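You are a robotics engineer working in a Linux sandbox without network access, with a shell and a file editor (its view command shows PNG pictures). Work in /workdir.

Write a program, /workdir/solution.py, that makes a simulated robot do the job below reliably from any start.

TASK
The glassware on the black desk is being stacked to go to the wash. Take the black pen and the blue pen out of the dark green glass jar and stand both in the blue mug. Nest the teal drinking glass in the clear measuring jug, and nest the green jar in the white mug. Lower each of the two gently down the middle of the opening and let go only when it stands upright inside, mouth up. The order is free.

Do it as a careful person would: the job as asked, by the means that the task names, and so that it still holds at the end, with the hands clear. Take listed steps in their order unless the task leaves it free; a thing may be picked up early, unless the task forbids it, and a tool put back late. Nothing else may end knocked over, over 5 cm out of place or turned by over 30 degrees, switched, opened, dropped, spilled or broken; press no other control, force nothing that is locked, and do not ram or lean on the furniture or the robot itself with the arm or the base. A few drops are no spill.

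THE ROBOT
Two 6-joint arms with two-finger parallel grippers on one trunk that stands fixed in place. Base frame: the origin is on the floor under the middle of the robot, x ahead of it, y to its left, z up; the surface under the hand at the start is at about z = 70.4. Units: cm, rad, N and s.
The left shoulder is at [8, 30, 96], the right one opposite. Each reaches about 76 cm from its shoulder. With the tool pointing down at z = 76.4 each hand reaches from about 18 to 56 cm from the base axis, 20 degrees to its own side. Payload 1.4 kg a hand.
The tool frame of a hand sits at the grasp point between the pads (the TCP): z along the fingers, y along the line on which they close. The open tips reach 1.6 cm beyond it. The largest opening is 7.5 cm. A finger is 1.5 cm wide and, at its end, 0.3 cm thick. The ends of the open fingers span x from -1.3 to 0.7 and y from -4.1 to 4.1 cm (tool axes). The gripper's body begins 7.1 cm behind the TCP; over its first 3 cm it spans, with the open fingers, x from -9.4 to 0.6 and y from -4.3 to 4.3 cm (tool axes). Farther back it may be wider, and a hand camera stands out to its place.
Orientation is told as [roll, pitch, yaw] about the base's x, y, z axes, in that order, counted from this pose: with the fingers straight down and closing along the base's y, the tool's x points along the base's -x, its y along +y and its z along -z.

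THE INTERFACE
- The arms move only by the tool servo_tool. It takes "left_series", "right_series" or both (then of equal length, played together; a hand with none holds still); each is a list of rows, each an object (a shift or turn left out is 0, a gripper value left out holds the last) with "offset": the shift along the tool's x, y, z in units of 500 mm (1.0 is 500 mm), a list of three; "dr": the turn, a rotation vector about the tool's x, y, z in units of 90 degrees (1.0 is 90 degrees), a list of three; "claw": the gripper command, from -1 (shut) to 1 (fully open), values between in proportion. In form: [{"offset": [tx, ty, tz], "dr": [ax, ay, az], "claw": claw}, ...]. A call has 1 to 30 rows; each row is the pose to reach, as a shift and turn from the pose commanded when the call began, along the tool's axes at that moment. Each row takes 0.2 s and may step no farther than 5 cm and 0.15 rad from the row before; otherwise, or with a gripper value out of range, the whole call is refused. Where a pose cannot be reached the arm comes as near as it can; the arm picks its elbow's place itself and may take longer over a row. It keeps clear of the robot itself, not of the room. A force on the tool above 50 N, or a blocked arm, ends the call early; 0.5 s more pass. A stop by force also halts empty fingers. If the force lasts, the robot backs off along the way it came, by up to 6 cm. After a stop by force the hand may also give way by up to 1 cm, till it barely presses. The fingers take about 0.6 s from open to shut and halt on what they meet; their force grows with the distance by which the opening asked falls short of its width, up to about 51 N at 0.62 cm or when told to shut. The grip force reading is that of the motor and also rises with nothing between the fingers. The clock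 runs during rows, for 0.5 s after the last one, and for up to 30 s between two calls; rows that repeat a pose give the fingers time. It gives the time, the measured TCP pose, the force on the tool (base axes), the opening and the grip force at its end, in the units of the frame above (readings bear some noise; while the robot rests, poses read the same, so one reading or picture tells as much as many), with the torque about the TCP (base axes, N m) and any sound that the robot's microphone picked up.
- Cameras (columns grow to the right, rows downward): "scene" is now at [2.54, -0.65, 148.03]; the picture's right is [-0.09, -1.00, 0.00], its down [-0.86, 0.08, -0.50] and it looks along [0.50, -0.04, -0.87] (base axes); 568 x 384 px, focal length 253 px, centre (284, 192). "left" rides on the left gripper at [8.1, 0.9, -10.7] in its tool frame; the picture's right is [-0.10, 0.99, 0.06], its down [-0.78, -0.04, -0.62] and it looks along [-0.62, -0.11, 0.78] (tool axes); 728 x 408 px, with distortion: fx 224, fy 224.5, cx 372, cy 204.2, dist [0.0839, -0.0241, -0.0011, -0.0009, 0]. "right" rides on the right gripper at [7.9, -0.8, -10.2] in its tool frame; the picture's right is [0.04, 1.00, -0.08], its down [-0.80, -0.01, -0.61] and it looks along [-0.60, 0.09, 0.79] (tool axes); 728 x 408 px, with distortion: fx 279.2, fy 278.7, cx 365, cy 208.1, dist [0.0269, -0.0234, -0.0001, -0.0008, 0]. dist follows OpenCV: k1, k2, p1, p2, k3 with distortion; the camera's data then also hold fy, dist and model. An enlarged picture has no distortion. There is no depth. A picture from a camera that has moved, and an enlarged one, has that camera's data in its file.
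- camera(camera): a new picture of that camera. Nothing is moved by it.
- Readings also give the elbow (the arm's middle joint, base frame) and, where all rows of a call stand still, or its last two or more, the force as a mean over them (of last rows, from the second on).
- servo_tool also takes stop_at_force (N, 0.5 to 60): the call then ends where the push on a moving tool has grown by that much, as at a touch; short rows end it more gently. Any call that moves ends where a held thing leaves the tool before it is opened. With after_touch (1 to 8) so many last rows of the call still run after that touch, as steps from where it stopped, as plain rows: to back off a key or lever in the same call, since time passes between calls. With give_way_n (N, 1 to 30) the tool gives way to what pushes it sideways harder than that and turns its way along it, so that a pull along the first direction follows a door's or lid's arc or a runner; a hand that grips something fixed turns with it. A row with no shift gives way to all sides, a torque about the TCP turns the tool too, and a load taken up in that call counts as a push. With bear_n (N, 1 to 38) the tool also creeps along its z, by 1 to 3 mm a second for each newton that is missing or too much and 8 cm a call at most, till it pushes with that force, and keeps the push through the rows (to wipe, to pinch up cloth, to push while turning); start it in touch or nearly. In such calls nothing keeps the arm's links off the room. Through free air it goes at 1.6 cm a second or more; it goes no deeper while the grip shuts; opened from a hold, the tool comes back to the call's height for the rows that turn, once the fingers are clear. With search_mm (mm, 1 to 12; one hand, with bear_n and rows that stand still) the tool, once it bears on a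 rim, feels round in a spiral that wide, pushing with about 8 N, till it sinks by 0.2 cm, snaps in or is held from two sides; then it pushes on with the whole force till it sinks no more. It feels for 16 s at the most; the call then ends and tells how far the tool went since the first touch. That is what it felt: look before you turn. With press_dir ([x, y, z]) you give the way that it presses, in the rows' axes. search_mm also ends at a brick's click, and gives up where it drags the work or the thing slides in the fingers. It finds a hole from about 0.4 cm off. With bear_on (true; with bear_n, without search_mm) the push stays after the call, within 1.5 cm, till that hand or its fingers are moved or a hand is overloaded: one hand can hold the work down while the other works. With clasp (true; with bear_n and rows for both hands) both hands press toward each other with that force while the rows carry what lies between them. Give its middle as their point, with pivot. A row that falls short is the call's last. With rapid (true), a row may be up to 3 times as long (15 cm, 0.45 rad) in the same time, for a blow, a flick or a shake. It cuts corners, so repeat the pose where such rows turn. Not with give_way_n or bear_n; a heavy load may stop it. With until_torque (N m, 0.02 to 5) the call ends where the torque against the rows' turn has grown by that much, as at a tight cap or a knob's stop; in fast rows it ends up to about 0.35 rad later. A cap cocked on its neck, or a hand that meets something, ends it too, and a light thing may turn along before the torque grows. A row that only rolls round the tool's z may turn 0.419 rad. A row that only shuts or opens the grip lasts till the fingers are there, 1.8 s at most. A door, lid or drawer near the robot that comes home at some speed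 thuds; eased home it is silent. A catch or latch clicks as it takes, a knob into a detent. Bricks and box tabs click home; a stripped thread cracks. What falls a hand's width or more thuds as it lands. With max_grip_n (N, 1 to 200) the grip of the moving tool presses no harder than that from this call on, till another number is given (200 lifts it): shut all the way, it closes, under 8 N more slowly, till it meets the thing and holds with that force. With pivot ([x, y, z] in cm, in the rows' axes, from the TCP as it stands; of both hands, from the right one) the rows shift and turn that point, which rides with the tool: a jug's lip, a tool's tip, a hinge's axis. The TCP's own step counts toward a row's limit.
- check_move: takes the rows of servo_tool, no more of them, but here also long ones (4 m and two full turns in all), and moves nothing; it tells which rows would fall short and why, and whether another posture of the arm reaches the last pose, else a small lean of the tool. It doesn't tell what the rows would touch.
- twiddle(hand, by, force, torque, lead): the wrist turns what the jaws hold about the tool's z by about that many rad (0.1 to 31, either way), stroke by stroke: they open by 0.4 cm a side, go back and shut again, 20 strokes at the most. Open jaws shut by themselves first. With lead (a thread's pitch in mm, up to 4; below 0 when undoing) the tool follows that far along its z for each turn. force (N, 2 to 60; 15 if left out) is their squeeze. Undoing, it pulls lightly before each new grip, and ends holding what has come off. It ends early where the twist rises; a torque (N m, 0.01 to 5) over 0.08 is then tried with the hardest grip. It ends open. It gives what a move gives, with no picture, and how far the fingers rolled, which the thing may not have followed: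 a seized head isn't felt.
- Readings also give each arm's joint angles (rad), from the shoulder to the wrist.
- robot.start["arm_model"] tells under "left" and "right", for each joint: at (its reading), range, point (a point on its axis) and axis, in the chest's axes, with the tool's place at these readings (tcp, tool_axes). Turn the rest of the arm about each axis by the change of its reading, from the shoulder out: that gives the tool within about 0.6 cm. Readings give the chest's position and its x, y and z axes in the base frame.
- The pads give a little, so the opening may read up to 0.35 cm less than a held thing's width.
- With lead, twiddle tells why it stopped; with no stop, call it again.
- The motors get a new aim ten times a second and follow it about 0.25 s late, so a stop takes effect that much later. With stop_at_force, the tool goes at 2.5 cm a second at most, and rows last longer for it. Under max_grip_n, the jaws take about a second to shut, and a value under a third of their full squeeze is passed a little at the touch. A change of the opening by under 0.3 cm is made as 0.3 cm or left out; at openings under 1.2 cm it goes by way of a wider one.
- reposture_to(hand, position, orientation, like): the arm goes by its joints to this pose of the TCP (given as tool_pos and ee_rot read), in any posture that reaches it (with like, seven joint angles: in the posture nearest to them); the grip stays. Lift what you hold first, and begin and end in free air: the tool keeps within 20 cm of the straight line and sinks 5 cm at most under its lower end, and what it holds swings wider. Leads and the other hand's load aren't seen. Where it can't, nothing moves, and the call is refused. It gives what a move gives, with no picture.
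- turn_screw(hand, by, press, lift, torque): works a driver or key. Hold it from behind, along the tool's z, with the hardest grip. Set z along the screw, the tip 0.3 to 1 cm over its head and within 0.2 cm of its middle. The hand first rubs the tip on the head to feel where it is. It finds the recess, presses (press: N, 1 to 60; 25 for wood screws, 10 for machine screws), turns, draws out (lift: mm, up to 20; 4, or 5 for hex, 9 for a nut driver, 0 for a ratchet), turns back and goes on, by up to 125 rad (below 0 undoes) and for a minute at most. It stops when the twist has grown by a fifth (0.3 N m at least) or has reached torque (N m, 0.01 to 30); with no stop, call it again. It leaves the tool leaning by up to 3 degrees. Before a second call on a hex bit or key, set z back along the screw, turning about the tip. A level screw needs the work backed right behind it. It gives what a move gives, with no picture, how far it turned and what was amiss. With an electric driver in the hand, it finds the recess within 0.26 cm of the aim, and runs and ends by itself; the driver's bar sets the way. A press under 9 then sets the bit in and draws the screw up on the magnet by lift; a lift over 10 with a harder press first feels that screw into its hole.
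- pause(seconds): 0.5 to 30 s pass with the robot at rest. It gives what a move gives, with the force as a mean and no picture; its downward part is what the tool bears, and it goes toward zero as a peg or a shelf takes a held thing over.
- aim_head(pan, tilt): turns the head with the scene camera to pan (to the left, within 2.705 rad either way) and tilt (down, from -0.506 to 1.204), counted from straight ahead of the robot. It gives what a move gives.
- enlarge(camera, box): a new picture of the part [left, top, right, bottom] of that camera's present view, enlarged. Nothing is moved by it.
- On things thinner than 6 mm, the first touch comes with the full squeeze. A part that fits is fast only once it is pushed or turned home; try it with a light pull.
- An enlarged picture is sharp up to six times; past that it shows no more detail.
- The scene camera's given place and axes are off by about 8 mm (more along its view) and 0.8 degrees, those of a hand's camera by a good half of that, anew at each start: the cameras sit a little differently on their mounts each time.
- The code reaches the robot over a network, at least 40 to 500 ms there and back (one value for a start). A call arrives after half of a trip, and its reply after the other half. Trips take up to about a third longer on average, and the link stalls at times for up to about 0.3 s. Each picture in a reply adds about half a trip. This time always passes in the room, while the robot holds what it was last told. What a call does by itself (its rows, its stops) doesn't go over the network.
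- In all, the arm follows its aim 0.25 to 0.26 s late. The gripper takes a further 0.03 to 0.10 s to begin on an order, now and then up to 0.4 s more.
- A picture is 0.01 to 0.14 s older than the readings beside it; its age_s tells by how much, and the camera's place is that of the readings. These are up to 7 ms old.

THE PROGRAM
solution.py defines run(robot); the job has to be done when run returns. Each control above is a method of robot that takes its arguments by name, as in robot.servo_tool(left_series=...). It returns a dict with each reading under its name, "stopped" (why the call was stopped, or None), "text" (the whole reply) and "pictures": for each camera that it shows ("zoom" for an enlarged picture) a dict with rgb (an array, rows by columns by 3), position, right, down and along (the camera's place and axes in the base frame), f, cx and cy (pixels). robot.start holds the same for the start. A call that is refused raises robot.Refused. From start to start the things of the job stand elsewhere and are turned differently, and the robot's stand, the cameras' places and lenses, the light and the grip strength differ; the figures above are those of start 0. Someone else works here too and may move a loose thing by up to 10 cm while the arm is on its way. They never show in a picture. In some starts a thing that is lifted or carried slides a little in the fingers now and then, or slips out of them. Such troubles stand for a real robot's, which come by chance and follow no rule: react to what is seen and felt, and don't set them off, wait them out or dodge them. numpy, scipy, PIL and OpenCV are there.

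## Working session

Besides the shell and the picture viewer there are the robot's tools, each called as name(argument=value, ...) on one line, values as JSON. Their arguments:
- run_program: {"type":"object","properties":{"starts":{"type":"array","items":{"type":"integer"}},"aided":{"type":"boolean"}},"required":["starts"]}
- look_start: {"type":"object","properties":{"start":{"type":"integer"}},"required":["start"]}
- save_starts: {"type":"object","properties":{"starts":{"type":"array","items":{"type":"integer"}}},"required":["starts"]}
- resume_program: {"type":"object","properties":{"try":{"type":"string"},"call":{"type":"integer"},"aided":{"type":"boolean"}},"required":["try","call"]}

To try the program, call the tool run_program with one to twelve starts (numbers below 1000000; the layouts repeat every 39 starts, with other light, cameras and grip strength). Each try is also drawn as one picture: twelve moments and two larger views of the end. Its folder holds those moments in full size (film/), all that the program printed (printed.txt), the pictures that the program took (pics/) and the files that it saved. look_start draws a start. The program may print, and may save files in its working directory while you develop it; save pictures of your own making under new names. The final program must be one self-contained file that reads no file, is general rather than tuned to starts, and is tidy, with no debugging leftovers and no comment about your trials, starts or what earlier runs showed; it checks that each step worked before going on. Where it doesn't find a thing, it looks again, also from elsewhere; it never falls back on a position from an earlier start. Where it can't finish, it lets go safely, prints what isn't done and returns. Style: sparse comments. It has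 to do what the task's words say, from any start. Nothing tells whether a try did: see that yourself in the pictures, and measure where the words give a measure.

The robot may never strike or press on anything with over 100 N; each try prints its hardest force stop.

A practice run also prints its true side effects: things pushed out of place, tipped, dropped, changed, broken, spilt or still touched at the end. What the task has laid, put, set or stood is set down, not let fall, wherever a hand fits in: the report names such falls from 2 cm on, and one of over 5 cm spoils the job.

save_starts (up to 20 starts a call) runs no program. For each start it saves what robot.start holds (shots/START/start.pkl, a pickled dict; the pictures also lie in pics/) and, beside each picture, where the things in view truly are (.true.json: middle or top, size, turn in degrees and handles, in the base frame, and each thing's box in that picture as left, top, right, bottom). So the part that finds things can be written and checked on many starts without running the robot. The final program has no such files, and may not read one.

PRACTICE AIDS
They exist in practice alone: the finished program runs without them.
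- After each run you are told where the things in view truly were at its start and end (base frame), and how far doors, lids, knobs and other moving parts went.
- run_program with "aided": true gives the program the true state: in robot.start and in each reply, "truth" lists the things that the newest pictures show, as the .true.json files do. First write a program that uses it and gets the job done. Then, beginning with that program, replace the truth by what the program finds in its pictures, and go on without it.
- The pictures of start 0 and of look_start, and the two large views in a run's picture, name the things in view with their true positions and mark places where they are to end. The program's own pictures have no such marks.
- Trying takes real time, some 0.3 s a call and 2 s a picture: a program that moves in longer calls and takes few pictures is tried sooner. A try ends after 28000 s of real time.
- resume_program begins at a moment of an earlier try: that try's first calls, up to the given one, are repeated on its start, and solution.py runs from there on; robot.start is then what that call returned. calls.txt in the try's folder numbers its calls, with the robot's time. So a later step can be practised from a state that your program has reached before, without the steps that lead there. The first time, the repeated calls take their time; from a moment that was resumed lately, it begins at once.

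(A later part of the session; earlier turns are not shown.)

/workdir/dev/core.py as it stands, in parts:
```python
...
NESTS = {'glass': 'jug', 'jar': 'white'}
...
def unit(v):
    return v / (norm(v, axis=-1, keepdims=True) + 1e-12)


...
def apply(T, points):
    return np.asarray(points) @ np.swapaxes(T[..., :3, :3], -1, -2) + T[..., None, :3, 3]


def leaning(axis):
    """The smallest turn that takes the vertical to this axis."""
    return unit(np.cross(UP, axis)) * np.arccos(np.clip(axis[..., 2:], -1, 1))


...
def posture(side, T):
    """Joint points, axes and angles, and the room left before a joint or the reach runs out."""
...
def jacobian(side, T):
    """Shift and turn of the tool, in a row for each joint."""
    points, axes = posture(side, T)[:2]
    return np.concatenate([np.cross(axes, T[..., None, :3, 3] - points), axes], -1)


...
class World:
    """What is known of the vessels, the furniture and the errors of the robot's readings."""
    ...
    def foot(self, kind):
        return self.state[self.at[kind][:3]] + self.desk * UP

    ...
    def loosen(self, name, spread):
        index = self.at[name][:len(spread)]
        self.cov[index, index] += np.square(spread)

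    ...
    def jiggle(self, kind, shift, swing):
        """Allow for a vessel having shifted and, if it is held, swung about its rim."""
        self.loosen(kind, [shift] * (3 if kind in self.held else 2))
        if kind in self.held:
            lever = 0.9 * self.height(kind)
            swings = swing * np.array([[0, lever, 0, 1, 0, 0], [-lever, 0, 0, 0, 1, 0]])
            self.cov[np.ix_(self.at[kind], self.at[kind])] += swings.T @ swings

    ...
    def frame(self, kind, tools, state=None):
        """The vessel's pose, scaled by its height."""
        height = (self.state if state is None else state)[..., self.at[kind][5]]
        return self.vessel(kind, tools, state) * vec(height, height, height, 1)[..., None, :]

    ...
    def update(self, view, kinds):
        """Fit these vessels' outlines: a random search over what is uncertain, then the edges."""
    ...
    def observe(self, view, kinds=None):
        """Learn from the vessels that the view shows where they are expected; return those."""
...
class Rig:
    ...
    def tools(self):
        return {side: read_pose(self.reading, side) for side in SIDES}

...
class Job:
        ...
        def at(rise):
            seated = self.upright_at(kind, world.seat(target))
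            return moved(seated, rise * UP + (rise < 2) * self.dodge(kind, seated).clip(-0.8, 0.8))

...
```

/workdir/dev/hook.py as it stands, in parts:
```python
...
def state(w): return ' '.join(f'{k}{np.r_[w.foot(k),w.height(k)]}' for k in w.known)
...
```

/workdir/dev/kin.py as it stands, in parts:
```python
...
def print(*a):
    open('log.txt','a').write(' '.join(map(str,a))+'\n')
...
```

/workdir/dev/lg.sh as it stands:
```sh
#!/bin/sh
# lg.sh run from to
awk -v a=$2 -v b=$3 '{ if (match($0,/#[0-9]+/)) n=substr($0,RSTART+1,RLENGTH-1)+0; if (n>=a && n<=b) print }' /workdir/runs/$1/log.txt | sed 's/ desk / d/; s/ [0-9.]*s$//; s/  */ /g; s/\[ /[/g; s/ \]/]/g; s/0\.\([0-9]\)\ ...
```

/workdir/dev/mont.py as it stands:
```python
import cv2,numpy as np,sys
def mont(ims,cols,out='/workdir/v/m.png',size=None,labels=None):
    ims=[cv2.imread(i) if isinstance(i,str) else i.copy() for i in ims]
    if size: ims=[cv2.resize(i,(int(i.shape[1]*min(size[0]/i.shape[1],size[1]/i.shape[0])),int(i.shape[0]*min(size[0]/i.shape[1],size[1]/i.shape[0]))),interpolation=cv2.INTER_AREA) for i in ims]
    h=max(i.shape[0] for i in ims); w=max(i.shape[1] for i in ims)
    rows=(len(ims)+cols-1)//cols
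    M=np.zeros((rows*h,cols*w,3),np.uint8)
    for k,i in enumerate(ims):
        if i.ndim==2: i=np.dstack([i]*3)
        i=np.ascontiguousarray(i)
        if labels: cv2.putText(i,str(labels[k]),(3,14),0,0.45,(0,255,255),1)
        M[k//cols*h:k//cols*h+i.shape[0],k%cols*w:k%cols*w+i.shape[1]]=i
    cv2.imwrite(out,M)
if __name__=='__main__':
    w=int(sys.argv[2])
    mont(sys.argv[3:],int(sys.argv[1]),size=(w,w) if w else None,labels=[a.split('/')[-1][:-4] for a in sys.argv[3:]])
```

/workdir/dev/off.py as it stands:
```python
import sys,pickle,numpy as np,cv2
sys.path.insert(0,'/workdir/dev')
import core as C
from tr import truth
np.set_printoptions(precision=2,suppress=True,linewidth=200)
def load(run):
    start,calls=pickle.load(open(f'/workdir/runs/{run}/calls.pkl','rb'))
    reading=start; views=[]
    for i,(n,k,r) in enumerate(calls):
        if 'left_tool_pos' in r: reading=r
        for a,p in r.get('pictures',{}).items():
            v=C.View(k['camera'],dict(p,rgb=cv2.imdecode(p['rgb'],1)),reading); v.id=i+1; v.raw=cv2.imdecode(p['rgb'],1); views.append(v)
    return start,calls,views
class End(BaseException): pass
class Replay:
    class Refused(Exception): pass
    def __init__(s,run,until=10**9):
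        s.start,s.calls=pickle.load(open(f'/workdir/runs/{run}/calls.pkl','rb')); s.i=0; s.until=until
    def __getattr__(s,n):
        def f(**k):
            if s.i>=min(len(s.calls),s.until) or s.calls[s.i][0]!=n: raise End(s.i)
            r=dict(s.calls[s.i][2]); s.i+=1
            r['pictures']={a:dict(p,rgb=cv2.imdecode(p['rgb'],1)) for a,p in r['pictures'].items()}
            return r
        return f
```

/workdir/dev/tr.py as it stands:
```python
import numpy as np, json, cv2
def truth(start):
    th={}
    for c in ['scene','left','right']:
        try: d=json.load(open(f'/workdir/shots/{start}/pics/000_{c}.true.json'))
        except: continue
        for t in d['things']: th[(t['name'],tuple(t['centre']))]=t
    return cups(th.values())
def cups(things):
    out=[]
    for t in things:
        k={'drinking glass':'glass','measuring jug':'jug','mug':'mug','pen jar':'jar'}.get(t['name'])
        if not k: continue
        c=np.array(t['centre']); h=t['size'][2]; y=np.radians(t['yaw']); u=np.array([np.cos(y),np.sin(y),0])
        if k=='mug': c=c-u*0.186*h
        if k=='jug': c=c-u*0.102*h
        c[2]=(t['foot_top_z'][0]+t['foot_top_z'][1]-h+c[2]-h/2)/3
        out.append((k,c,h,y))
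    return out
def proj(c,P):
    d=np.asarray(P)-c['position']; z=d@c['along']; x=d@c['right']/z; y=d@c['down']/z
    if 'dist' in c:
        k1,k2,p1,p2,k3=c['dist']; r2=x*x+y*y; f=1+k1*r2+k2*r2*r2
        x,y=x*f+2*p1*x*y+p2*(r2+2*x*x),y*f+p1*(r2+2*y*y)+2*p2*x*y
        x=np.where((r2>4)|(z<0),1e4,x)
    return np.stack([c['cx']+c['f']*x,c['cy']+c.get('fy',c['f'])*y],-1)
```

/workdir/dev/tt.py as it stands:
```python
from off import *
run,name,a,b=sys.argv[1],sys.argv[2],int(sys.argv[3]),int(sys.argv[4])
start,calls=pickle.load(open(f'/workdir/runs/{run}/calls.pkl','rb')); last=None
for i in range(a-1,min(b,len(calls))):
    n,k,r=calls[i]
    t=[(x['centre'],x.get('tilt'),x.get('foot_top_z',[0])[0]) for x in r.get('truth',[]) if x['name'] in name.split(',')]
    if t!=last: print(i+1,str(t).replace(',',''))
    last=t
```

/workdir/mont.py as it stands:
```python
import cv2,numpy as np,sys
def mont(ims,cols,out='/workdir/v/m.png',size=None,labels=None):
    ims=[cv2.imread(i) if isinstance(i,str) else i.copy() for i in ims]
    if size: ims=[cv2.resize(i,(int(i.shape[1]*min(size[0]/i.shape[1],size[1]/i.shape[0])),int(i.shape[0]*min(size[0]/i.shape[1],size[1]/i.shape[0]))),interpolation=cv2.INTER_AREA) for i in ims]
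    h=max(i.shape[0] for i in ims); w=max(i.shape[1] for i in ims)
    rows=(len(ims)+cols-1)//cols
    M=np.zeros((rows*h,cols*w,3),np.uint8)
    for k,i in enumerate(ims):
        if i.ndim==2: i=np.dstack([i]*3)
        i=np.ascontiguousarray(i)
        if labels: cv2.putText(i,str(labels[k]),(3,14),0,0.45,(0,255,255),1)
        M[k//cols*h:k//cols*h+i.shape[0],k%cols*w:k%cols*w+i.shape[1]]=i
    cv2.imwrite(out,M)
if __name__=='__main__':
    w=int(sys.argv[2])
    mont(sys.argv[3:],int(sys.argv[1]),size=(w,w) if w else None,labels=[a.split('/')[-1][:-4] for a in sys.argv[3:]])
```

View /workdir/v/m.png

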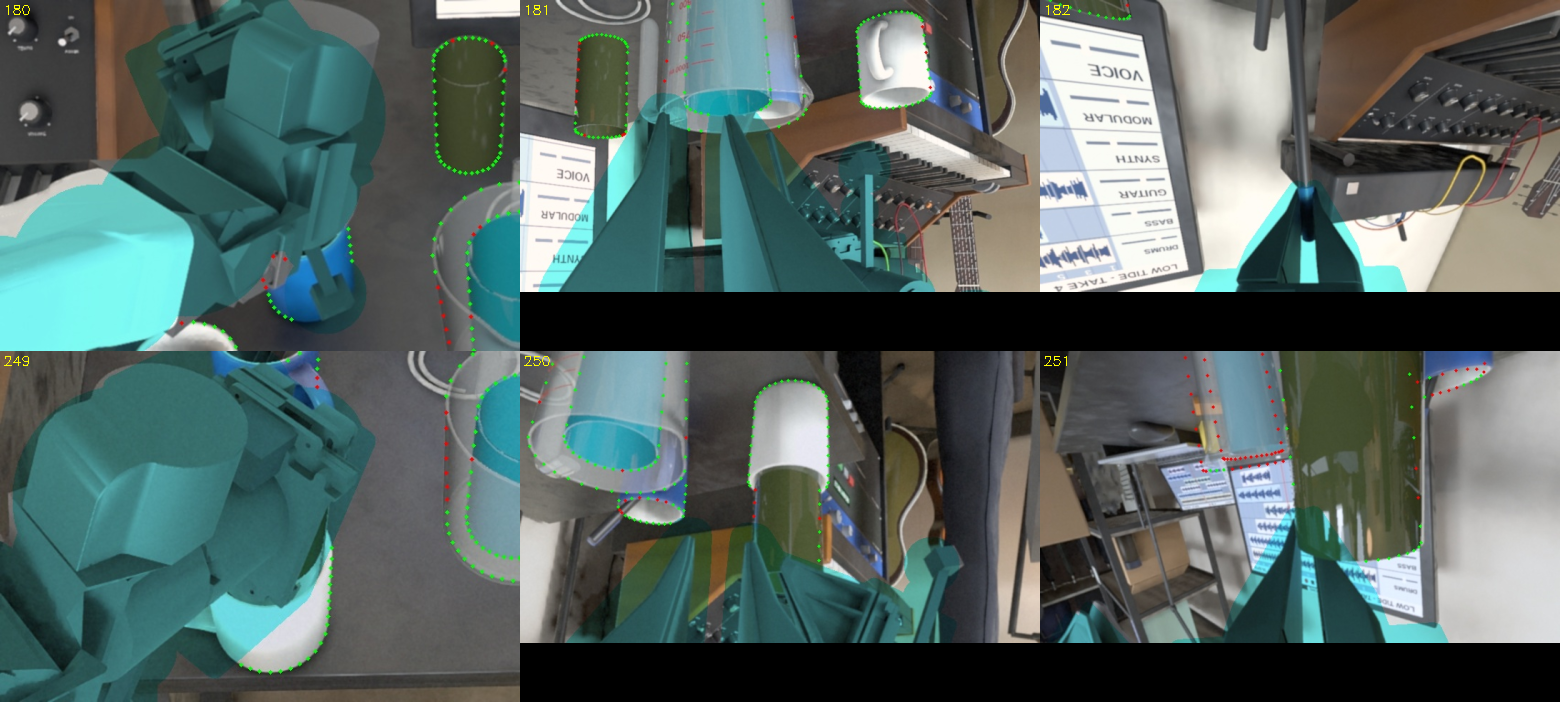

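```bash
cd /workdir && sh dev/lg.sh 018_start9 219 245 | grep -e 'obs #' | cut -c1-140 | awk 'NR<=3 || (NR>=7 && NR<=9) || NR>15'; python3 dev/mont.py 3 560 runs/018_start9/v/{227,228,229,274,275,276}.jpg; cd dev; python3 tt.py 018_start9 'pen jar' 209 240 | tr '\n' ' '
```

```text
 obs #219 scene f1612 blue:.91/11 jar:1.00/22 d77.55
 obs #220 right f1114 glass:.83/18 blue:.82/17 jar:.50/16 jug:.89/18 d77.55 [0.5 0.4 0.5 -0.5 -0.9 0.3]
 obs #221 left f345 jar:.80/20 d77.54 [0.2 0.8 -1.2 0.1 -0.1 0.]
 obs #222 scene f1612 white:.96/48 jug:.70/10 d77.54
 obs #223 right f901 glass:.94/18 blue:.82/17 white:1.00/48 jug:.76/17 d77.54 [0.5 0.4 0.5 -0.5 -0.9 0.4]
 obs #224 left f252 jar:.90/20 d77.54 [0.2 0.9 -1.2 0.2 -0.2 0.]
 obs #227 scene f1151 glass:.96/27 white:.96/26 jar:.94/17 jug:.73/26 d77.54
 obs #228 right f574 glass:.96/27 blue:.73/26 white:1.00/38 jar:.80/25 jug:.77/26 d77.54 [1.2 0.1 0.4 -1.9 0.1 -1.]
 obs #229 left f325 glass:.85/13 blue:.56/27 jar:.21/19 jug:.77/13 d77.53 [-6. -3.5 0.5 -1.4 0.3 -3.4]
 obs #235 scene f1163 glass:.97/29 white:1.00/25 jar:.50/10 jug:.63/27 d77.54
 obs #236 right f590 glass:.93/27 blue:.85/26 white:.97/37 jar:.84/25 jug:.77/26 d77.53 [0.9 -0.1 -0. -1.2 -0.4 -0.6]
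 obs #237 left f327 glass:.33/18 jar:.58/19 jug:.31/16 blue:.50/8 d77.54 [-0.4 -0.7 -0.5 -0.1 0.1 -0.]
 obs #243 scene f1175 glass:.96/27 white:1.00/24 jug:.69/26 d77.54
 obs #244 right f594 glass:1.00/27 blue:.73/26 white:1.00/36 jar:.76/25 jug:.77/26 d77.54 [0.9 -0. 0. -1.3 -0.4 -0.7]
 obs #245 left f323 glass:.29/17 blue:.22/9 jar:.68/19 jug:.38/16 d77.54 [-0.4 -0.7 -0.6 -0.1 0.1 -0.]
209 [([72.4 8.6 83.5] 0 77.4)] 216 [([72.6 8.9 83.5] 0 77.4)] 217 [([72.2 9.1 83.5] 1 77.4)] 218 [([72.7 8.9 86.8] 1 80.7)] 225 [([36.9 2.9 94.8] 2 88.6)] 226 [([36.9 2.9 94.7] 2 88.5)] 230 [([37.9 3.1 93.8] 2 87.6)] 231 [([37.8 3.3 93.7] 3 87.4)] 232 [([37.8 3.2 93.9] 3 87.6)] 233 [([37.9 2.9 94.1] 3 87.8)] 234 [([38.0 3.1 94.1] 3 87.8)] 238 [([37.8 3.0 93.7] 3 87.4)] 239 [([37.7 3.0 93.8] 4 87.5)] 240 [([37.9 2.8 94.2] 4 87.8)] 
```

View /workdir/v/m.png

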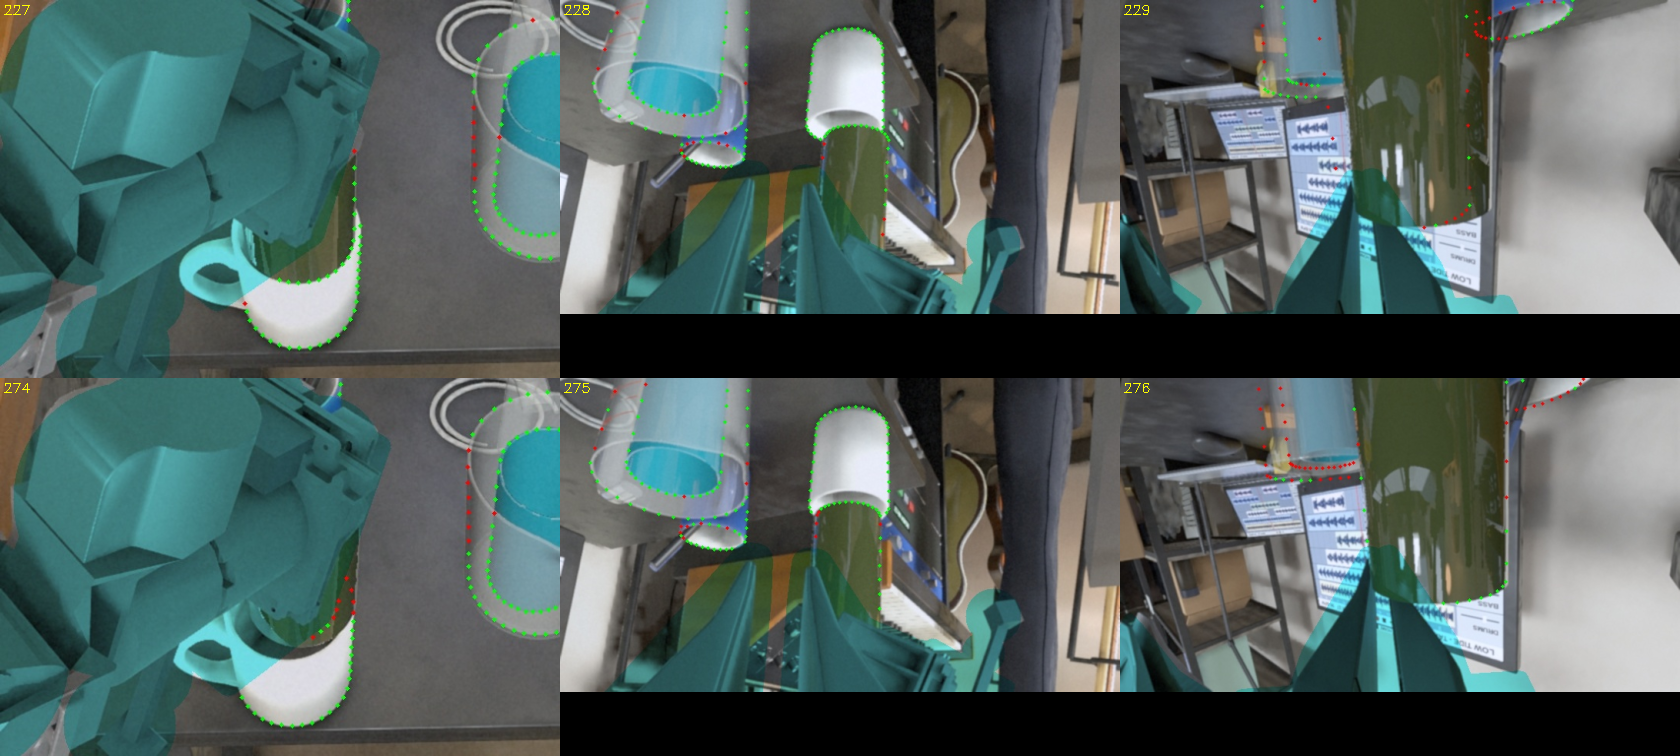

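```bash
cd /workdir/dev && cat > fh.py <<'E'
from off import *
from tr import cups
import copy
C.log=lambda *a:None
def snaps(run):
    start,calls,views=load(run); V={v.id:v for v in views}
    for i,d,kinds,slack in pickle.load(open(f'/workdir/runs/{run}/snaps.pkl','rb')):
        if i-2 in V and i-1 in V and i in V:
            w=C.World(); w.__dict__.update(d); yield i,w,[V[i-2],V[i-1],V[i]],kinds,slack,calls
def err(w,kind,vs,calls,i):
    th=sum([calls[j][2].get('truth',[]) for j in range(i-3,i)],[])
    me=[t for t in th if t['name']==dict(jar='pen jar',glass='drinking glass')[kind]]
    ns=[x for x in cups(th) if C.norm(x[1]-w.foot(C.NESTS[kind]))<3 and x[0] in('mug','jug')]
    if not me or not ns: return np.full(4,np.nan)
    F=w.frame(kind,vs[0].tools)
    return np.r_[C.apply(F,[[0,0,.5]])[0]-w.foot(C.NESTS[kind])-(me[0]['centre']-ns[0][1]),np.degrees(C.norm(C.leaning(C.unit(F[:3,2]))))-me[0]['tilt']]
if __name__=='__main__':
  for run in sys.argv[1:]:
    run,_,pick=run.partition(':')
    for i,w,vs,kinds,slack,calls in snaps(run):
        if str(i) not in pick.split(','): continue
        kind=kinds[0]; side=w.held[kind][0]; w.last_tools=vs[0].tools
        w.loosen((side,'rest'),[.5]*3+[.03]*3); w.jiggle(kind,.3,.06)
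        for v in vs: w.observe(v)
        P=C.posture(side,vs[0].tools[side]); r=w.state[w.at[side,'rest']]
        print(i,{k:round(float(s),2) for k,(s,n) in vs[2].matches.items()},'rest',r[:3],np.degrees(r[3:]),'joints',np.degrees(r@np.linalg.inv(C.jacobian(side,vs[0].tools[side]))).round(1),'grip',w.state[w.at[kind]][:5],'err',err(w,kind,vs,calls,i),np.array(vs[0].reading[side+'_joint angles']))
E
python3 fh.py 018_start9:221,229,237,245,251,276
```

```text
221 {'jar': 0.84} rest [ 0.64  0.34 -0.53] [-0.06 -0.24 -0.31] joints [ 0.6  2.1 -2.8  0.4 -0.8  0.5] grip [-0.27  0.27  0.1   0.03  0.03] err [ 0.15 -0.61 -0.13  1.68] [ 0.34  1.1   0.    0.72  0.25  1.42 -0.1 ]
229 {'glass': 1.0, 'blue': 0.72, 'jar': 0.7, 'jug': 0.73} rest [-0.86 -0.48 -0.03] [-0.4  -0.27  0.02] joints [-1.8 -0.8  1.1 -0.7  1.5 -1. ] grip [-0.15  0.05  0.18  0.01  0.02] err [-0.07 -0.02  0.09  1.56] [ 0.79 -0.12  0.    2.21 -0.    1.67  0.06]
237 {'glass': 0.95, 'jar': 0.79, 'jug': 0.69} rest [-0.59 -0.56  0.03] [-0.28 -0.44 -1.05] joints [-1.2 -0.3  0.6 -0.8  0.2  0. ] grip [-0.3   0.19  0.04  0.    0.  ] err [-0.01  0.14 -0.1   0.07] [ 0.8  -0.1   0.    2.28 -0.14  1.72 -0.  ]
245 {'glass': 0.94, 'jar': 0.79, 'jug': 0.75} rest [-0.45 -0.4   0.02] [-0.59 -0.38 -1.59] joints [-0.4 -0.4  0.9 -1.2 -1.1  0.4] grip [-0.52  0.25 -0.02  0.01  0.03] err [ 0.14  0.29 -0.17 -1.53] [ 0.82 -0.09  0.    2.27 -0.13  1.74 -0.01]
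251 {'glass': 0.9, 'blue': 0.81, 'jar': 0.89, 'jug': 0.67} rest [-0.81 -0.08  0.15] [-0.63 -0.22 -1.12] joints [-0.7 -1.5  1.5 -0.6 -0.5 -0. ] grip [-0.41  0.3   0.01  0.01  0.02] err [-0.22  0.61 -0.03 -0.98] [ 0.82 -0.05  0.    2.32 -0.22  1.75 -0.01]
276 {'glass': 0.75, 'blue': 0.67, 'jar': 0.84, 'jug': 0.73} rest [-0.55 -0.4   0.04] [-0.7  -0.45 -1.79] joints [-0.5 -0.7  1.2 -1.4 -1.2  0.5] grip [-0.34  0.28 -0.05  0.01  0.01] err [ 0.1   0.47 -0.22  0.41] [ 0.8  -0.08  0.    2.23 -0.08  1.7   0.03]
```

```bash
cd /workdir && wc -l src/*.py && cat build.sh && cat src/a_geometry.py src/b_pictures.py
```

```text
  227 src/a_geometry.py
  190 src/b_pictures.py
  462 src/c_world.py
   98 src/d_plan.py
  302 src/e_rig.py
  395 src/g_job.py
 1674 total
#!/bin/sh
cd /workdir; cat src/*.py > dev/core.py; python3 -c "import ast;ast.parse(open('dev/core.py').read())"
if [ "$1" = final ]; then grep -v '^ *log(' dev/core.py > solution.py; else printf "import sys; sys.path.insert(0,'/workdir/dev')\nfrom hook import run\n" > solution.py; fi
"""Stack the glassware: pens into the blue mug, jar into the white mug, glass into the jug.

The outlines of the five vessels are fitted in every picture. One Kalman filter turns these fits
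into the vessels' places and the errors of cameras and arms. Units: cm, rad, N. Poses are 4 x 4.
"""
from collections import namedtuple

import cv2
import numpy as np
from numpy.linalg import inv, norm
from scipy.spatial.transform import Rotation

SIDES = {'left': 1, 'right': -1}
UP = np.array([0.0, 0.0, 1.0])
TOOL_DOWN = np.diag([-1.0, 1.0, -1.0, 1.0])
FULL_OPENING, EMPTY = 7.5, 0.08
UPPER_ARM, FOREARM, WRIST_LINK = 26.4, 25.23, 7.4
JOINT_GAINS = {'left': np.radians([-0.32, 0.29, -0.05, -0.19, -0.36, -0.23]),  # true less read, per rad
               'right': np.radians([-0.3, 0.2, -0.05, -0.23, -0.2, -0.37])}
JOINT_PLAY = np.array([0.4, 2.6, 1.4, 1.2, 0.7, 0.7]) / 1e4  # from friction, per cm of reach
JOINT_SAG = np.array([0, 2.2, 2.2, 5, 5, 5]) / 1e4  # under a vessel, per cm of lever

# Proportions, as fractions of the vessel's own height; then its usual height.
Shape = namedtuple('Shape', 'mouth lip foot heel wall floor handle height')
SHAPES = {
    'glass': Shape(0.279, 0.008, 0.239, 0.022, 0.025, 0.075, 0.0, 13.1),
    'blue': Shape(0.419, 0.014, 0.395, 0.044, 0.046, 0.105, 0.82, 9.5),
    'white': Shape(0.421, 0.013, 0.402, 0.046, 0.046, 0.105, 0.82, 9.5),
    'jar': Shape(0.271, 0.015, 0.264, 0.019, 0.020, 0.075, 0.0, 12.0),
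    'jug': Shape(0.407, 0.004, 0.321, 0.030, 0.020, 0.030, 0.70, 14.6),
}
NAMES = {'glass': 'teal glass', 'blue': 'blue mug', 'jar': 'green jar', 'white': 'white mug',
         'jug': 'measuring jug'}
NESTS = {'glass': 'jug', 'jar': 'white'}
PENS = ('blue pen', 'black pen')
PEN_LENGTH, PEN_RADIUS = 1.25, 0.04  # in jar heights
SYNTH_DESK = 77.6  # the synthesizer's measures hold for this desk height and scale with it


class Setback(Exception):
    """A step did not work as planned."""


class Stopped(Setback):
    """A move ended early."""


# ---------------------------------------------------------------------------------- geometry

def vec(*parts):
    return np.stack(np.broadcast_arrays(*parts), -1).astype(float)


def unit(v):
    return v / (norm(v, axis=-1, keepdims=True) + 1e-12)


def grid(*axes):
    return [a.ravel() for a in np.meshgrid(*axes, indexing='ij')]


def pose(shift=(0, 0, 0), turn=(0, 0, 0)):
    shift, turn = np.broadcast_arrays(np.asarray(shift, float), np.asarray(turn, float))
    out = np.tile(np.eye(4), shift.shape[:-1] + (1, 1))
    out[..., :3, 3] = shift
    out[..., :3, :3] = Rotation.from_rotvec(turn.reshape(-1, 3).copy()).as_matrix().reshape(
        turn.shape + (3,))
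    return out


def turn_of(T):
    return Rotation.from_matrix(T[..., :3, :3].reshape(-1, 3, 3)).as_rotvec().reshape(
        T.shape[:-2] + (3,))


def moved(T, shift=(0, 0, 0), turn=(0, 0, 0)):
    """T shifted, and turned about its own origin, in base axes."""
    out = pose(shift, turn) @ T
    out[..., :3, 3] = T[..., :3, 3] + shift
    return out


def difference(start, end):
    return end[..., :3, 3] - start[..., :3, 3], turn_of(end @ inv(start))


def between(start, end, parts):
    shift, turn = difference(start, end)
    parts = np.asarray(parts)[:, None]
    return moved(start[..., None, :, :], shift[..., None, :] * parts, turn[..., None, :] * parts)


def apply(T, points):
    return np.asarray(points) @ np.swapaxes(T[..., :3, :3], -1, -2) + T[..., None, :3, 3]


def leaning(axis):
    """The smallest turn that takes the vertical to this axis."""
    return unit(np.cross(UP, axis)) * np.arccos(np.clip(axis[..., 2:], -1, 1))


def tool_pose(place, heading, pitch):
    return pose(place, vec(0, 0, heading)) @ pose(turn=vec(0, -np.asarray(pitch), 0)) @ TOOL_DOWN


def bearing(v):
    return np.arctan2(v[..., 1], v[..., 0])


def level(angle):
    return vec(np.cos(angle), np.sin(angle), 0)


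def along(ends, count):
    """Evenly spaced points on segments."""
    parts = (np.arange(count)[:, None] + 0.5) / count
    return ends[..., :1, :] * (1 - parts) + ends[..., 1:, :] * parts


def segment_gap(points, ends):
    way = ends[1] - ends[0]
    part = np.clip((points - ends[0]) @ way / (way @ way), 0, 1)
    return norm(points - ends[0] - part[..., None] * way, axis=-1)


# -------------------------------------------------------------------------------------- arms

Posture = namedtuple('Posture', 'points axes angles room')


def other(side):
    return 'left' if side == 'right' else 'right'


def shoulder(side):
    return np.array([6.0, 30.0 * SIDES[side], 96.0])


def posture(side, T):
    """Joint points, axes and angles, and the room left before a joint or the reach runs out."""
    wrist = apply(T, [[-4.4, 0, -16.63]])[..., 0, :]
    swing = bearing(wrist - shoulder(side))
    out, across = level(swing), level(swing + np.pi / 2)

    def ray(angle):
        return out * np.sin(angle)[..., None] + UP * np.cos(angle)[..., None]

    x, y, z = (T[..., :3, i] for i in range(3))
    dip = np.arctan2((z * out).sum(-1), z[..., 2]) % (2 * np.pi)
    root, knuckle = shoulder(side) + 2 * out, wrist - WRIST_LINK * ray(dip)
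    span = norm(knuckle - root, axis=-1)
    bend = np.arccos(np.clip((span**2 - UPPER_ARM**2 - FOREARM**2) / (2 * UPPER_ARM * FOREARM),
                             -1, 1))
    lift = (np.arctan2(((knuckle - root) * out).sum(-1), (knuckle - root)[..., 2])
            - np.arctan2(FOREARM * np.sin(bend), UPPER_ARM + FOREARM * np.cos(bend)))
    top = ray(dip - np.pi / 2)
    yaw = np.arcsin(np.clip((z * across).sum(-1), -1, 1))
    roll = np.arctan2((y * top).sum(-1), -(x * top).sum(-1))
    room = np.min([(51.35 - span) / 6, 2.75 - bend, lift + 1.3, 1.8 - abs(swing),
                   1.52 - abs(dip - lift - bend - 0.24), 1.35 - abs(yaw), 2.0 - abs(roll),
                   (((wrist - root) * out).sum(-1) - 3) / 20], axis=0)
    points = np.stack([root - 2 * out, root, root + UPPER_ARM * ray(lift), knuckle,
                       wrist + 4 * top, wrist], -2)
    axes = np.stack([UP + 0 * out, across, across, across, top, z], -2)
    return Posture(points, axes, vec(swing, lift, bend - 1.5, dip - lift - bend, yaw, roll), room)


def jacobian(side, T):
    """Shift and turn of the tool, in a row for each joint."""
    points, axes = posture(side, T)[:2]
    return np.concatenate([np.cross(axes, T[..., None, :3, 3] - points), axes], -1)


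def turned(side, T, steps):
    return moved(T, *np.split(steps @ jacobian(side, T), 2))


def joint_steps(side, start, end):
    middle = between(start, end, [0.5])[0]
    return np.concatenate(difference(start, end)) @ np.linalg.pinv(jacobian(side, middle))


def finger_balls(opening):
    rows = [(0.3, 1.3, 0.3), (-0.6, 1.3, 0.3), (0.2, 0, 0.35), (-1.7, 0, 0.35), (0.1, -1.4, 0.45),
            (-1.4, -1.4, 0.45), (-3, -1.4, 0.45), (-0.2, -3, 0.8), (-2.2, -3, 0.8), (-4.3, -3, 0.8)]
    return np.array([(x, s * (opening / 2 + r), z, r) for x, z, r in rows for s in (1, -1)])


def body_balls(side, T, opening):
    """Centres and radii of balls that cover the hand behind its fingers, and the arm."""
    wide = max(opening / 2 + 0.5, 2.1)
    hand = np.array([(x, y, -6.6, 2.3) for x in (-1.4, -4.4, -7.5) for y in (-wide, wide)]
                    + [(-4.4, 0, -10.5, 3.1), (-4.4, 0, -13.5, 3.1), (-8.5, 0, -9.3, 2.0),
                       (1, 0, -12.2, 1.4), (4, 0, -12.2, 1.6), (8.2, 0.9 * SIDES[side], -12.2, 2.3)])
    joints = posture(side, T).points
    links = [joints[..., [i], :] + (joints[..., [i + 1], :] - joints[..., [i], :]) * t
             for i in (1, 2) for t in (0, 0.2, 0.4, 0.6, 0.8)][2:]
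    centres = np.concatenate([apply(T, hand[:, :3])] + links + [joints[..., 3:, :]], -2)
    return centres, np.r_[hand[:, 3], 4, 4, 5, 5.5, 5, 4, 3.5, 3.5, 4, 4, 3.5]


def finger_hulls(opening):
    corners = np.array([(0.5, 0, 1.6), (-0.9, 0, 1.6), (0.5, 0.3, 1.6), (0.5, 2.3, -4.6),
                        (0.5, 2.5, -7), (0.5, 0, -7), (-9, 0, -6.2), (-9, 2.5, -6.2)])
    rail = [(x, y, z) for x in (0.6, -9.4) for y in (-4.5, 4.5) for z in (-6.1, -13)]
    return [(corners + (0, opening / 2, 0)) * (1, s, 1) for s in (1, -1)] + [np.array(rail)]


def finger_edges(side):
    """Points and directions along the edges of the open fingers that their camera sees."""
    chain = [(-4.43, 0.19, -2.5), (-0.79, 0.05, 1.6), (0.46, 0.05, 1.6), (0.46, 0.3, 1.6),
             (0.46, 0.79, -1.3), (0.46, 2.21, -4.6), (0.46, 2.47, -6)]
    lines = [(a, b, n, s) for s in (1, -1) for a, b, n in zip(chain, chain[1:], (10, 3, 1, 6, 8, 4))]
    lines.append(((0.46, 0, -6.25), (0.46, 2.47, -6.25), 8, -SIDES[side]))
    points, ways = [], []
    for a, b, n, s in lines:
        a, b = (np.array([a, b]) + (0, FULL_OPENING / 2, 0)) * (1, s, 1)
        points += [a + (b - a) * (i + 0.5) / n for i in range(n)]
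        ways += [unit(b - a)] * n
    return np.array(points), np.array(ways)


def read_pose(reading, side):
    turn = Rotation.from_euler('xyz', reading[side + '_ee_rot']).as_rotvec()
    return pose(reading[side + '_tool_pos'], turn) @ TOOL_DOWN


# ---------------------------------------------------------------------------------- pictures

def likeness(kind, image):
    """About 1 on the vessel's colour and 0 elsewhere; for the pale ones, a brightness."""
    r, g, b = image[..., 0], image[..., 1], image[..., 2]
    if kind == 'glass':
        value = np.minimum(np.minimum(g, b) - r, 3.5 * (g - 0.6 * b)) / (g + 15) / 0.2 - 0.3
    elif kind == 'blue':
        value = np.minimum(b - g, 0.7 * (b - r)) / (b + 15) / 0.2 - 0.6
    elif kind == 'jar':
        value = np.minimum(g - b, 2.2 * g - 2 * r) / (g + 10) / 0.26 - 0.15
    else:
        return np.log(image.min(-1) + 12) / (0.8 if kind == 'white' else 0.3)
    return np.clip(value, 0, 1)


def saturated(step):
    step = (step - 0.03).clip(0)
    return step / (step + 0.12)


def sample(image, pixels, outside=None):
    flat = np.clip(pixels, -9, 4000).astype(np.float32).reshape(-1, pixels.shape[-2], 2)
    border = {'borderMode': cv2.BORDER_REPLICATE} if outside is None else {'borderValue': outside}
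    parts = [cv2.remap(image, flat[i:i + 30000], None, cv2.INTER_LINEAR, **border)
             for i in range(0, len(flat), 30000)]
    return np.concatenate(parts).reshape(pixels.shape[:-1] + image.shape[2:])


def outline(kind, eye, n=8):
    """Outline of a vessel of height 1 as seen from eye: points, normals, validity, part.

    The parts are 0 rim, 1 foot, 2 sides, 3 the blue mug's near lip.
    """
    shape = SHAPES[kind]
    eye = eye[..., None, :]
    slope, above = shape.mouth - shape.foot, eye[..., 2] > 1
    flank = np.arccos(np.clip((shape.foot + slope * eye[..., 2]) / norm(eye[..., :2], axis=-1),
                              -1, 1))
    rise, arc = (np.arange(n) + 0.5) / n, (np.arange(2 * n) + 0.5) / n - 1
    angle = bearing(eye) + np.concatenate(
        [np.where(above, np.pi + (np.pi - flank) * arc, flank * arc), flank * arc,
         flank + 0 * rise, 0 * rise - flank, 2.2 * rise - 1.1 + 0 * flank], -1)
    part = np.repeat([0, 1, 2, 3], [2 * n, 2 * n, 2 * n, n])
    high = np.r_[np.ones(2 * n), np.zeros(2 * n), rise, rise, np.ones(n)]
    rounding = shape.heel + high * (shape.lip - shape.heel)
    radius = shape.foot + high * slope - rounding
    rounding[part == 3] *= -0.5
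    cos, sin = np.cos(angle), np.sin(angle)
    points = core = vec(radius * cos, radius * sin, shape.heel + high * (1 - shape.lip - shape.heel))
    sign = np.where((part == 1) | above, 1, -1)[..., None]
    for _ in range(2):
        normals = unit(np.where(part[:, None] == 2, vec(cos, sin, -slope),
                                sign * np.cross(vec(-sin, cos, 0), eye - points)))
        points = core + rounding[:, None] * normals
    lip_shows = (eye[..., 2] > 1.3) & (kind == 'blue')
    return points, normals, (part == 0) | np.where(part == 3, lip_shows, flank > 0.5), part


def behind(kind, frame, eye, points):
    """Which points the vessel in this frame hides from eye."""
    back = inv(frame)
    start = apply(back, points)
    way = apply(back, [eye]) - start + 1e-9
    ends = np.sort([-start[..., 2] / way[..., 2], (1.02 - start[..., 2]) / way[..., 2]], 0).clip(0, 1)
    nearest = -(start * way)[..., :2].sum(-1) / (way[..., :2]**2).sum(-1)
    hit = start + np.clip(nearest, *ends)[..., None] * way
    out, shape = start + ends[1][..., None] * way, SHAPES[kind]
    inside = np.maximum(norm(start[..., :2], axis=-1), norm(out[..., :2], axis=-1)) < shape.mouth - 0.06
    return (ends[0] < ends[1]) & (norm(hit[..., :2], axis=-1) < shape.mouth + 0.02) & ~inside


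class View:
    """A white-balanced pinhole picture, with the readings that go with it."""

    def __init__(self, camera, picture, reading):
        self.camera, self.reading = camera, reading
        axes = np.stack([picture['right'], picture['down'], picture['along']], 1)
        self.told = self.pose = pose(picture['position'], Rotation.from_matrix(axes).as_rotvec())
        self.focal, self.centre = picture['f'], np.array([picture['cx'], picture['cy']]) - 0.5
        self.tools = {side: read_pose(reading, side) for side in SIDES}
        image = np.asarray(picture['rgb'], np.float32)
        small = cv2.resize(image, None, fx=0.25, fy=0.25, interpolation=cv2.INTER_AREA).reshape(-1, 3)
        shade, cast = small.mean(1), np.ones(3, np.float32)
        for tint in (0.5, 0.25):
            grey = (shade > 15) & (shade < 150) & (np.ptp(small / cast, axis=1) < tint * shade)
            if grey.any():
                cast = np.median(small[grey] / shade[grey, None], 0)
        self.image = cv2.GaussianBlur(image / cast, (0, 0), 0.7)
        self.covered = np.zeros(image.shape[:2], np.float32)
        self.maps, self.frames, self.matches = {}, {}, {}

    @property
    def eye(self):
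        return self.pose[:3, 3]

    def project(self, points, camera_pose=None):
        T = self.pose if camera_pose is None else camera_pose
        local = (points - T[..., None, :3, 3]) @ T[..., :3, :3]
        return self.centre + self.focal * local[..., :2] / np.maximum(local[..., 2:], 1e-3)

    def shows(self, pixels):
        return sample(self.covered, pixels, 1) < 0.5

    def unhidden(self, points, own=None):
        """Which points no vessel hides, other than their own."""
        shown = np.ones(points.shape[:-1], bool)
        for kind, frame in self.frames.items():
            if kind != own:
                way, size = apply(frame, [[0, 0, 0.5]])[0] - self.eye, 0.7 * norm(frame[:3, 2])
                near = unit(points - self.eye) @ way > np.sqrt(max(way @ way - size**2, 0))
                shown[near] &= ~behind(kind, frame, self.eye, points[near])
        return shown

    def colour(self, kind, pixels):
        if kind not in self.maps:
            self.maps[kind] = likeness(kind, self.image)
        return sample(self.maps[kind], pixels)

    def contrast(self, kind, part, pixels, outward):
        """How much more like the vessel the picture is inside an edge than outside."""
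        def step(name):
            return self.colour(name, pixels - outward) - self.colour(name, pixels + outward)

        value = step(kind)
        if kind == 'blue':
            value = np.select([part == 0, part == 3], [np.maximum(value, step('white')), -value], value)
        return np.clip(value, -0.3, 1)

    def top_colours(self, kind):
        """How much like the vessel the picture is at spots all over its top part."""
        angles, radii, highs = grid(np.arange(12) * np.pi / 6, (0.4, 0.8), (0.8, 0.88, 0.96))
        points = apply(self.frames[kind], level(angles) * SHAPES[kind].mouth * radii[:, None] + vec(0, 0, highs))
        pixels = self.project(points)
        return self.colour(kind, pixels)[self.shows(pixels) & (self.unhidden(points, kind) | (kind == 'glass'))]

    def edges(self, trace, reach):
        """Distance along each normal to the vessel's edge, its noise, and how clear that edge is."""
        kind, _, part, pixels, normals, scale = trace
        noise, tangents = np.hypot(0.8, 0.07 * scale), normals[:, ::-1] * (1, -1)
        # Before a bright background, reflections hide the jar's outermost green.
        shades = sample(self.image, pixels + np.multiply.outer((-0.9, -0.15, 0.1), scale * normals))[..., 1]
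        glare = (kind == 'jar') * scale * np.clip(1.5 * shades[1:].max(0) / np.median(shades[0] + 1) - 2, 0, 1)
        steps = np.arange(-round(reach * noise + 0.45 * glare.max()) - 1, reach * noise + 1.5, 0.5)[:, None]
        noises, line = np.hypot(noise, 0.25 * glare * (steps < 0)), pixels + steps[..., None] * normals
        slope = norm(sum(s * np.sqrt(sample(self.image, line + 0.75 * s * normals + k * tangents) + 30)
                         for k in (-1.5, 0, 1.5) for s in (1, -1)), axis=-1)
        clear = self.contrast(kind, part, line, np.maximum(2.5, 0.22 * scale + 0.1 * glare)[:, None] * normals)
        peak = (slope[1:-1] >= slope[:-2]) & (slope[1:-1] > slope[2:])
        merit = peak * (np.sqrt(slope) * clear.clip(0) / (1 + (steps / noises / reach)**2))[1:-1]
        i, j = merit.argmax(0) + 1, np.arange(len(pixels))
        a, b, c = slope[i - 1, j], slope[i, j], slope[i + 1, j]
        distance = steps[i, 0] + 0.25 * np.clip((c - a) / (abs(2 * b - a - c) + 1e-6), -1, 1)
        return distance, noises[i, j], clear[i, j] * (clear[i, j] > 0.2) * (merit.max(0) > 0)

    def pen_evidence(self, name, ends, radius, mates=()):
        """For pens from foot to cap: the sum of what speaks for them, and how much of them shows."""
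        axes = ends[:, 1:] - ends[:, :1]
        points = ends[:, :1] + np.r_[np.linspace(0.06, 0.78, 14), np.linspace(0.82, 1.07, 7)][:, None] * axes
        sight = unit(ends[:, 1:] - self.eye)
        aside = unit(np.cross(axes, sight))
        tips = ends[:, :1] + 1.09 * axes + np.cross(sight, aside) * (
            radius * abs((sight * unit(axes)).sum(-1, keepdims=True)) + np.c_[[-0.15, -0.45, 0.15, 0.45]])
        pixels, tips = self.project(points), self.project(tips)
        aside = self.project(points + radius * aside) - pixels
        shown = self.shows(pixels) & self.unhidden(points)
        for foot, top in mates:
            shown &= ((segment_gap(pixels, self.project(np.array([foot, 1.09 * top - 0.09 * foot])))
                       > 1.3 * norm(aside, axis=-1)) | (norm(ends[:, 1:] - self.eye, axis=-1) < norm(top - self.eye)))
        colours = np.array([sample(self.image, pixels + k * aside) for k in (-1.6, -0.5, 0.5, 1.6)])
        steps = norm(np.diff(np.log(colours + 20), axis=0), axis=-1)
        sides = saturated(steps[::2] - 0.5 * steps[1])
        body = colours[1:3].mean(0)
        blue = likeness('blue', body)
        like = (1 - blue) * (1 - likeness('jar', body)) * np.clip(3 - body.mean(-1) / 50, 0, 1)
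        if name == 'blue pen':
            like[:, 14:] = blue[:, 14:]
        value = like * (0.9 * sides.min(0) + 0.1 * sides.max(0)) - 0.7 * (1 - like)
        end = saturated(norm(np.subtract(*np.split(np.log(sample(self.image, tips) + 20), 2, 1)), axis=-1))
        end_shown = 4 * shown[:, -1] * self.shows(tips).all(1)
        return ((value * shown).sum(1) + end_shown * (1.5 * end.mean(1) - 0.5) * value[:, -3:].mean(1).clip(0.2),
                shown.sum(1) + end_shown)

    def edge_field(self):
        """Edge direction (doubled angle) times a saturating strength."""
        down, right = np.gradient(np.log(self.image.mean(2) + 10))
        return np.dstack([right**2 - down**2, 2 * right * down]) / (
            right**2 + down**2 + 0.04**2)[..., None]
```

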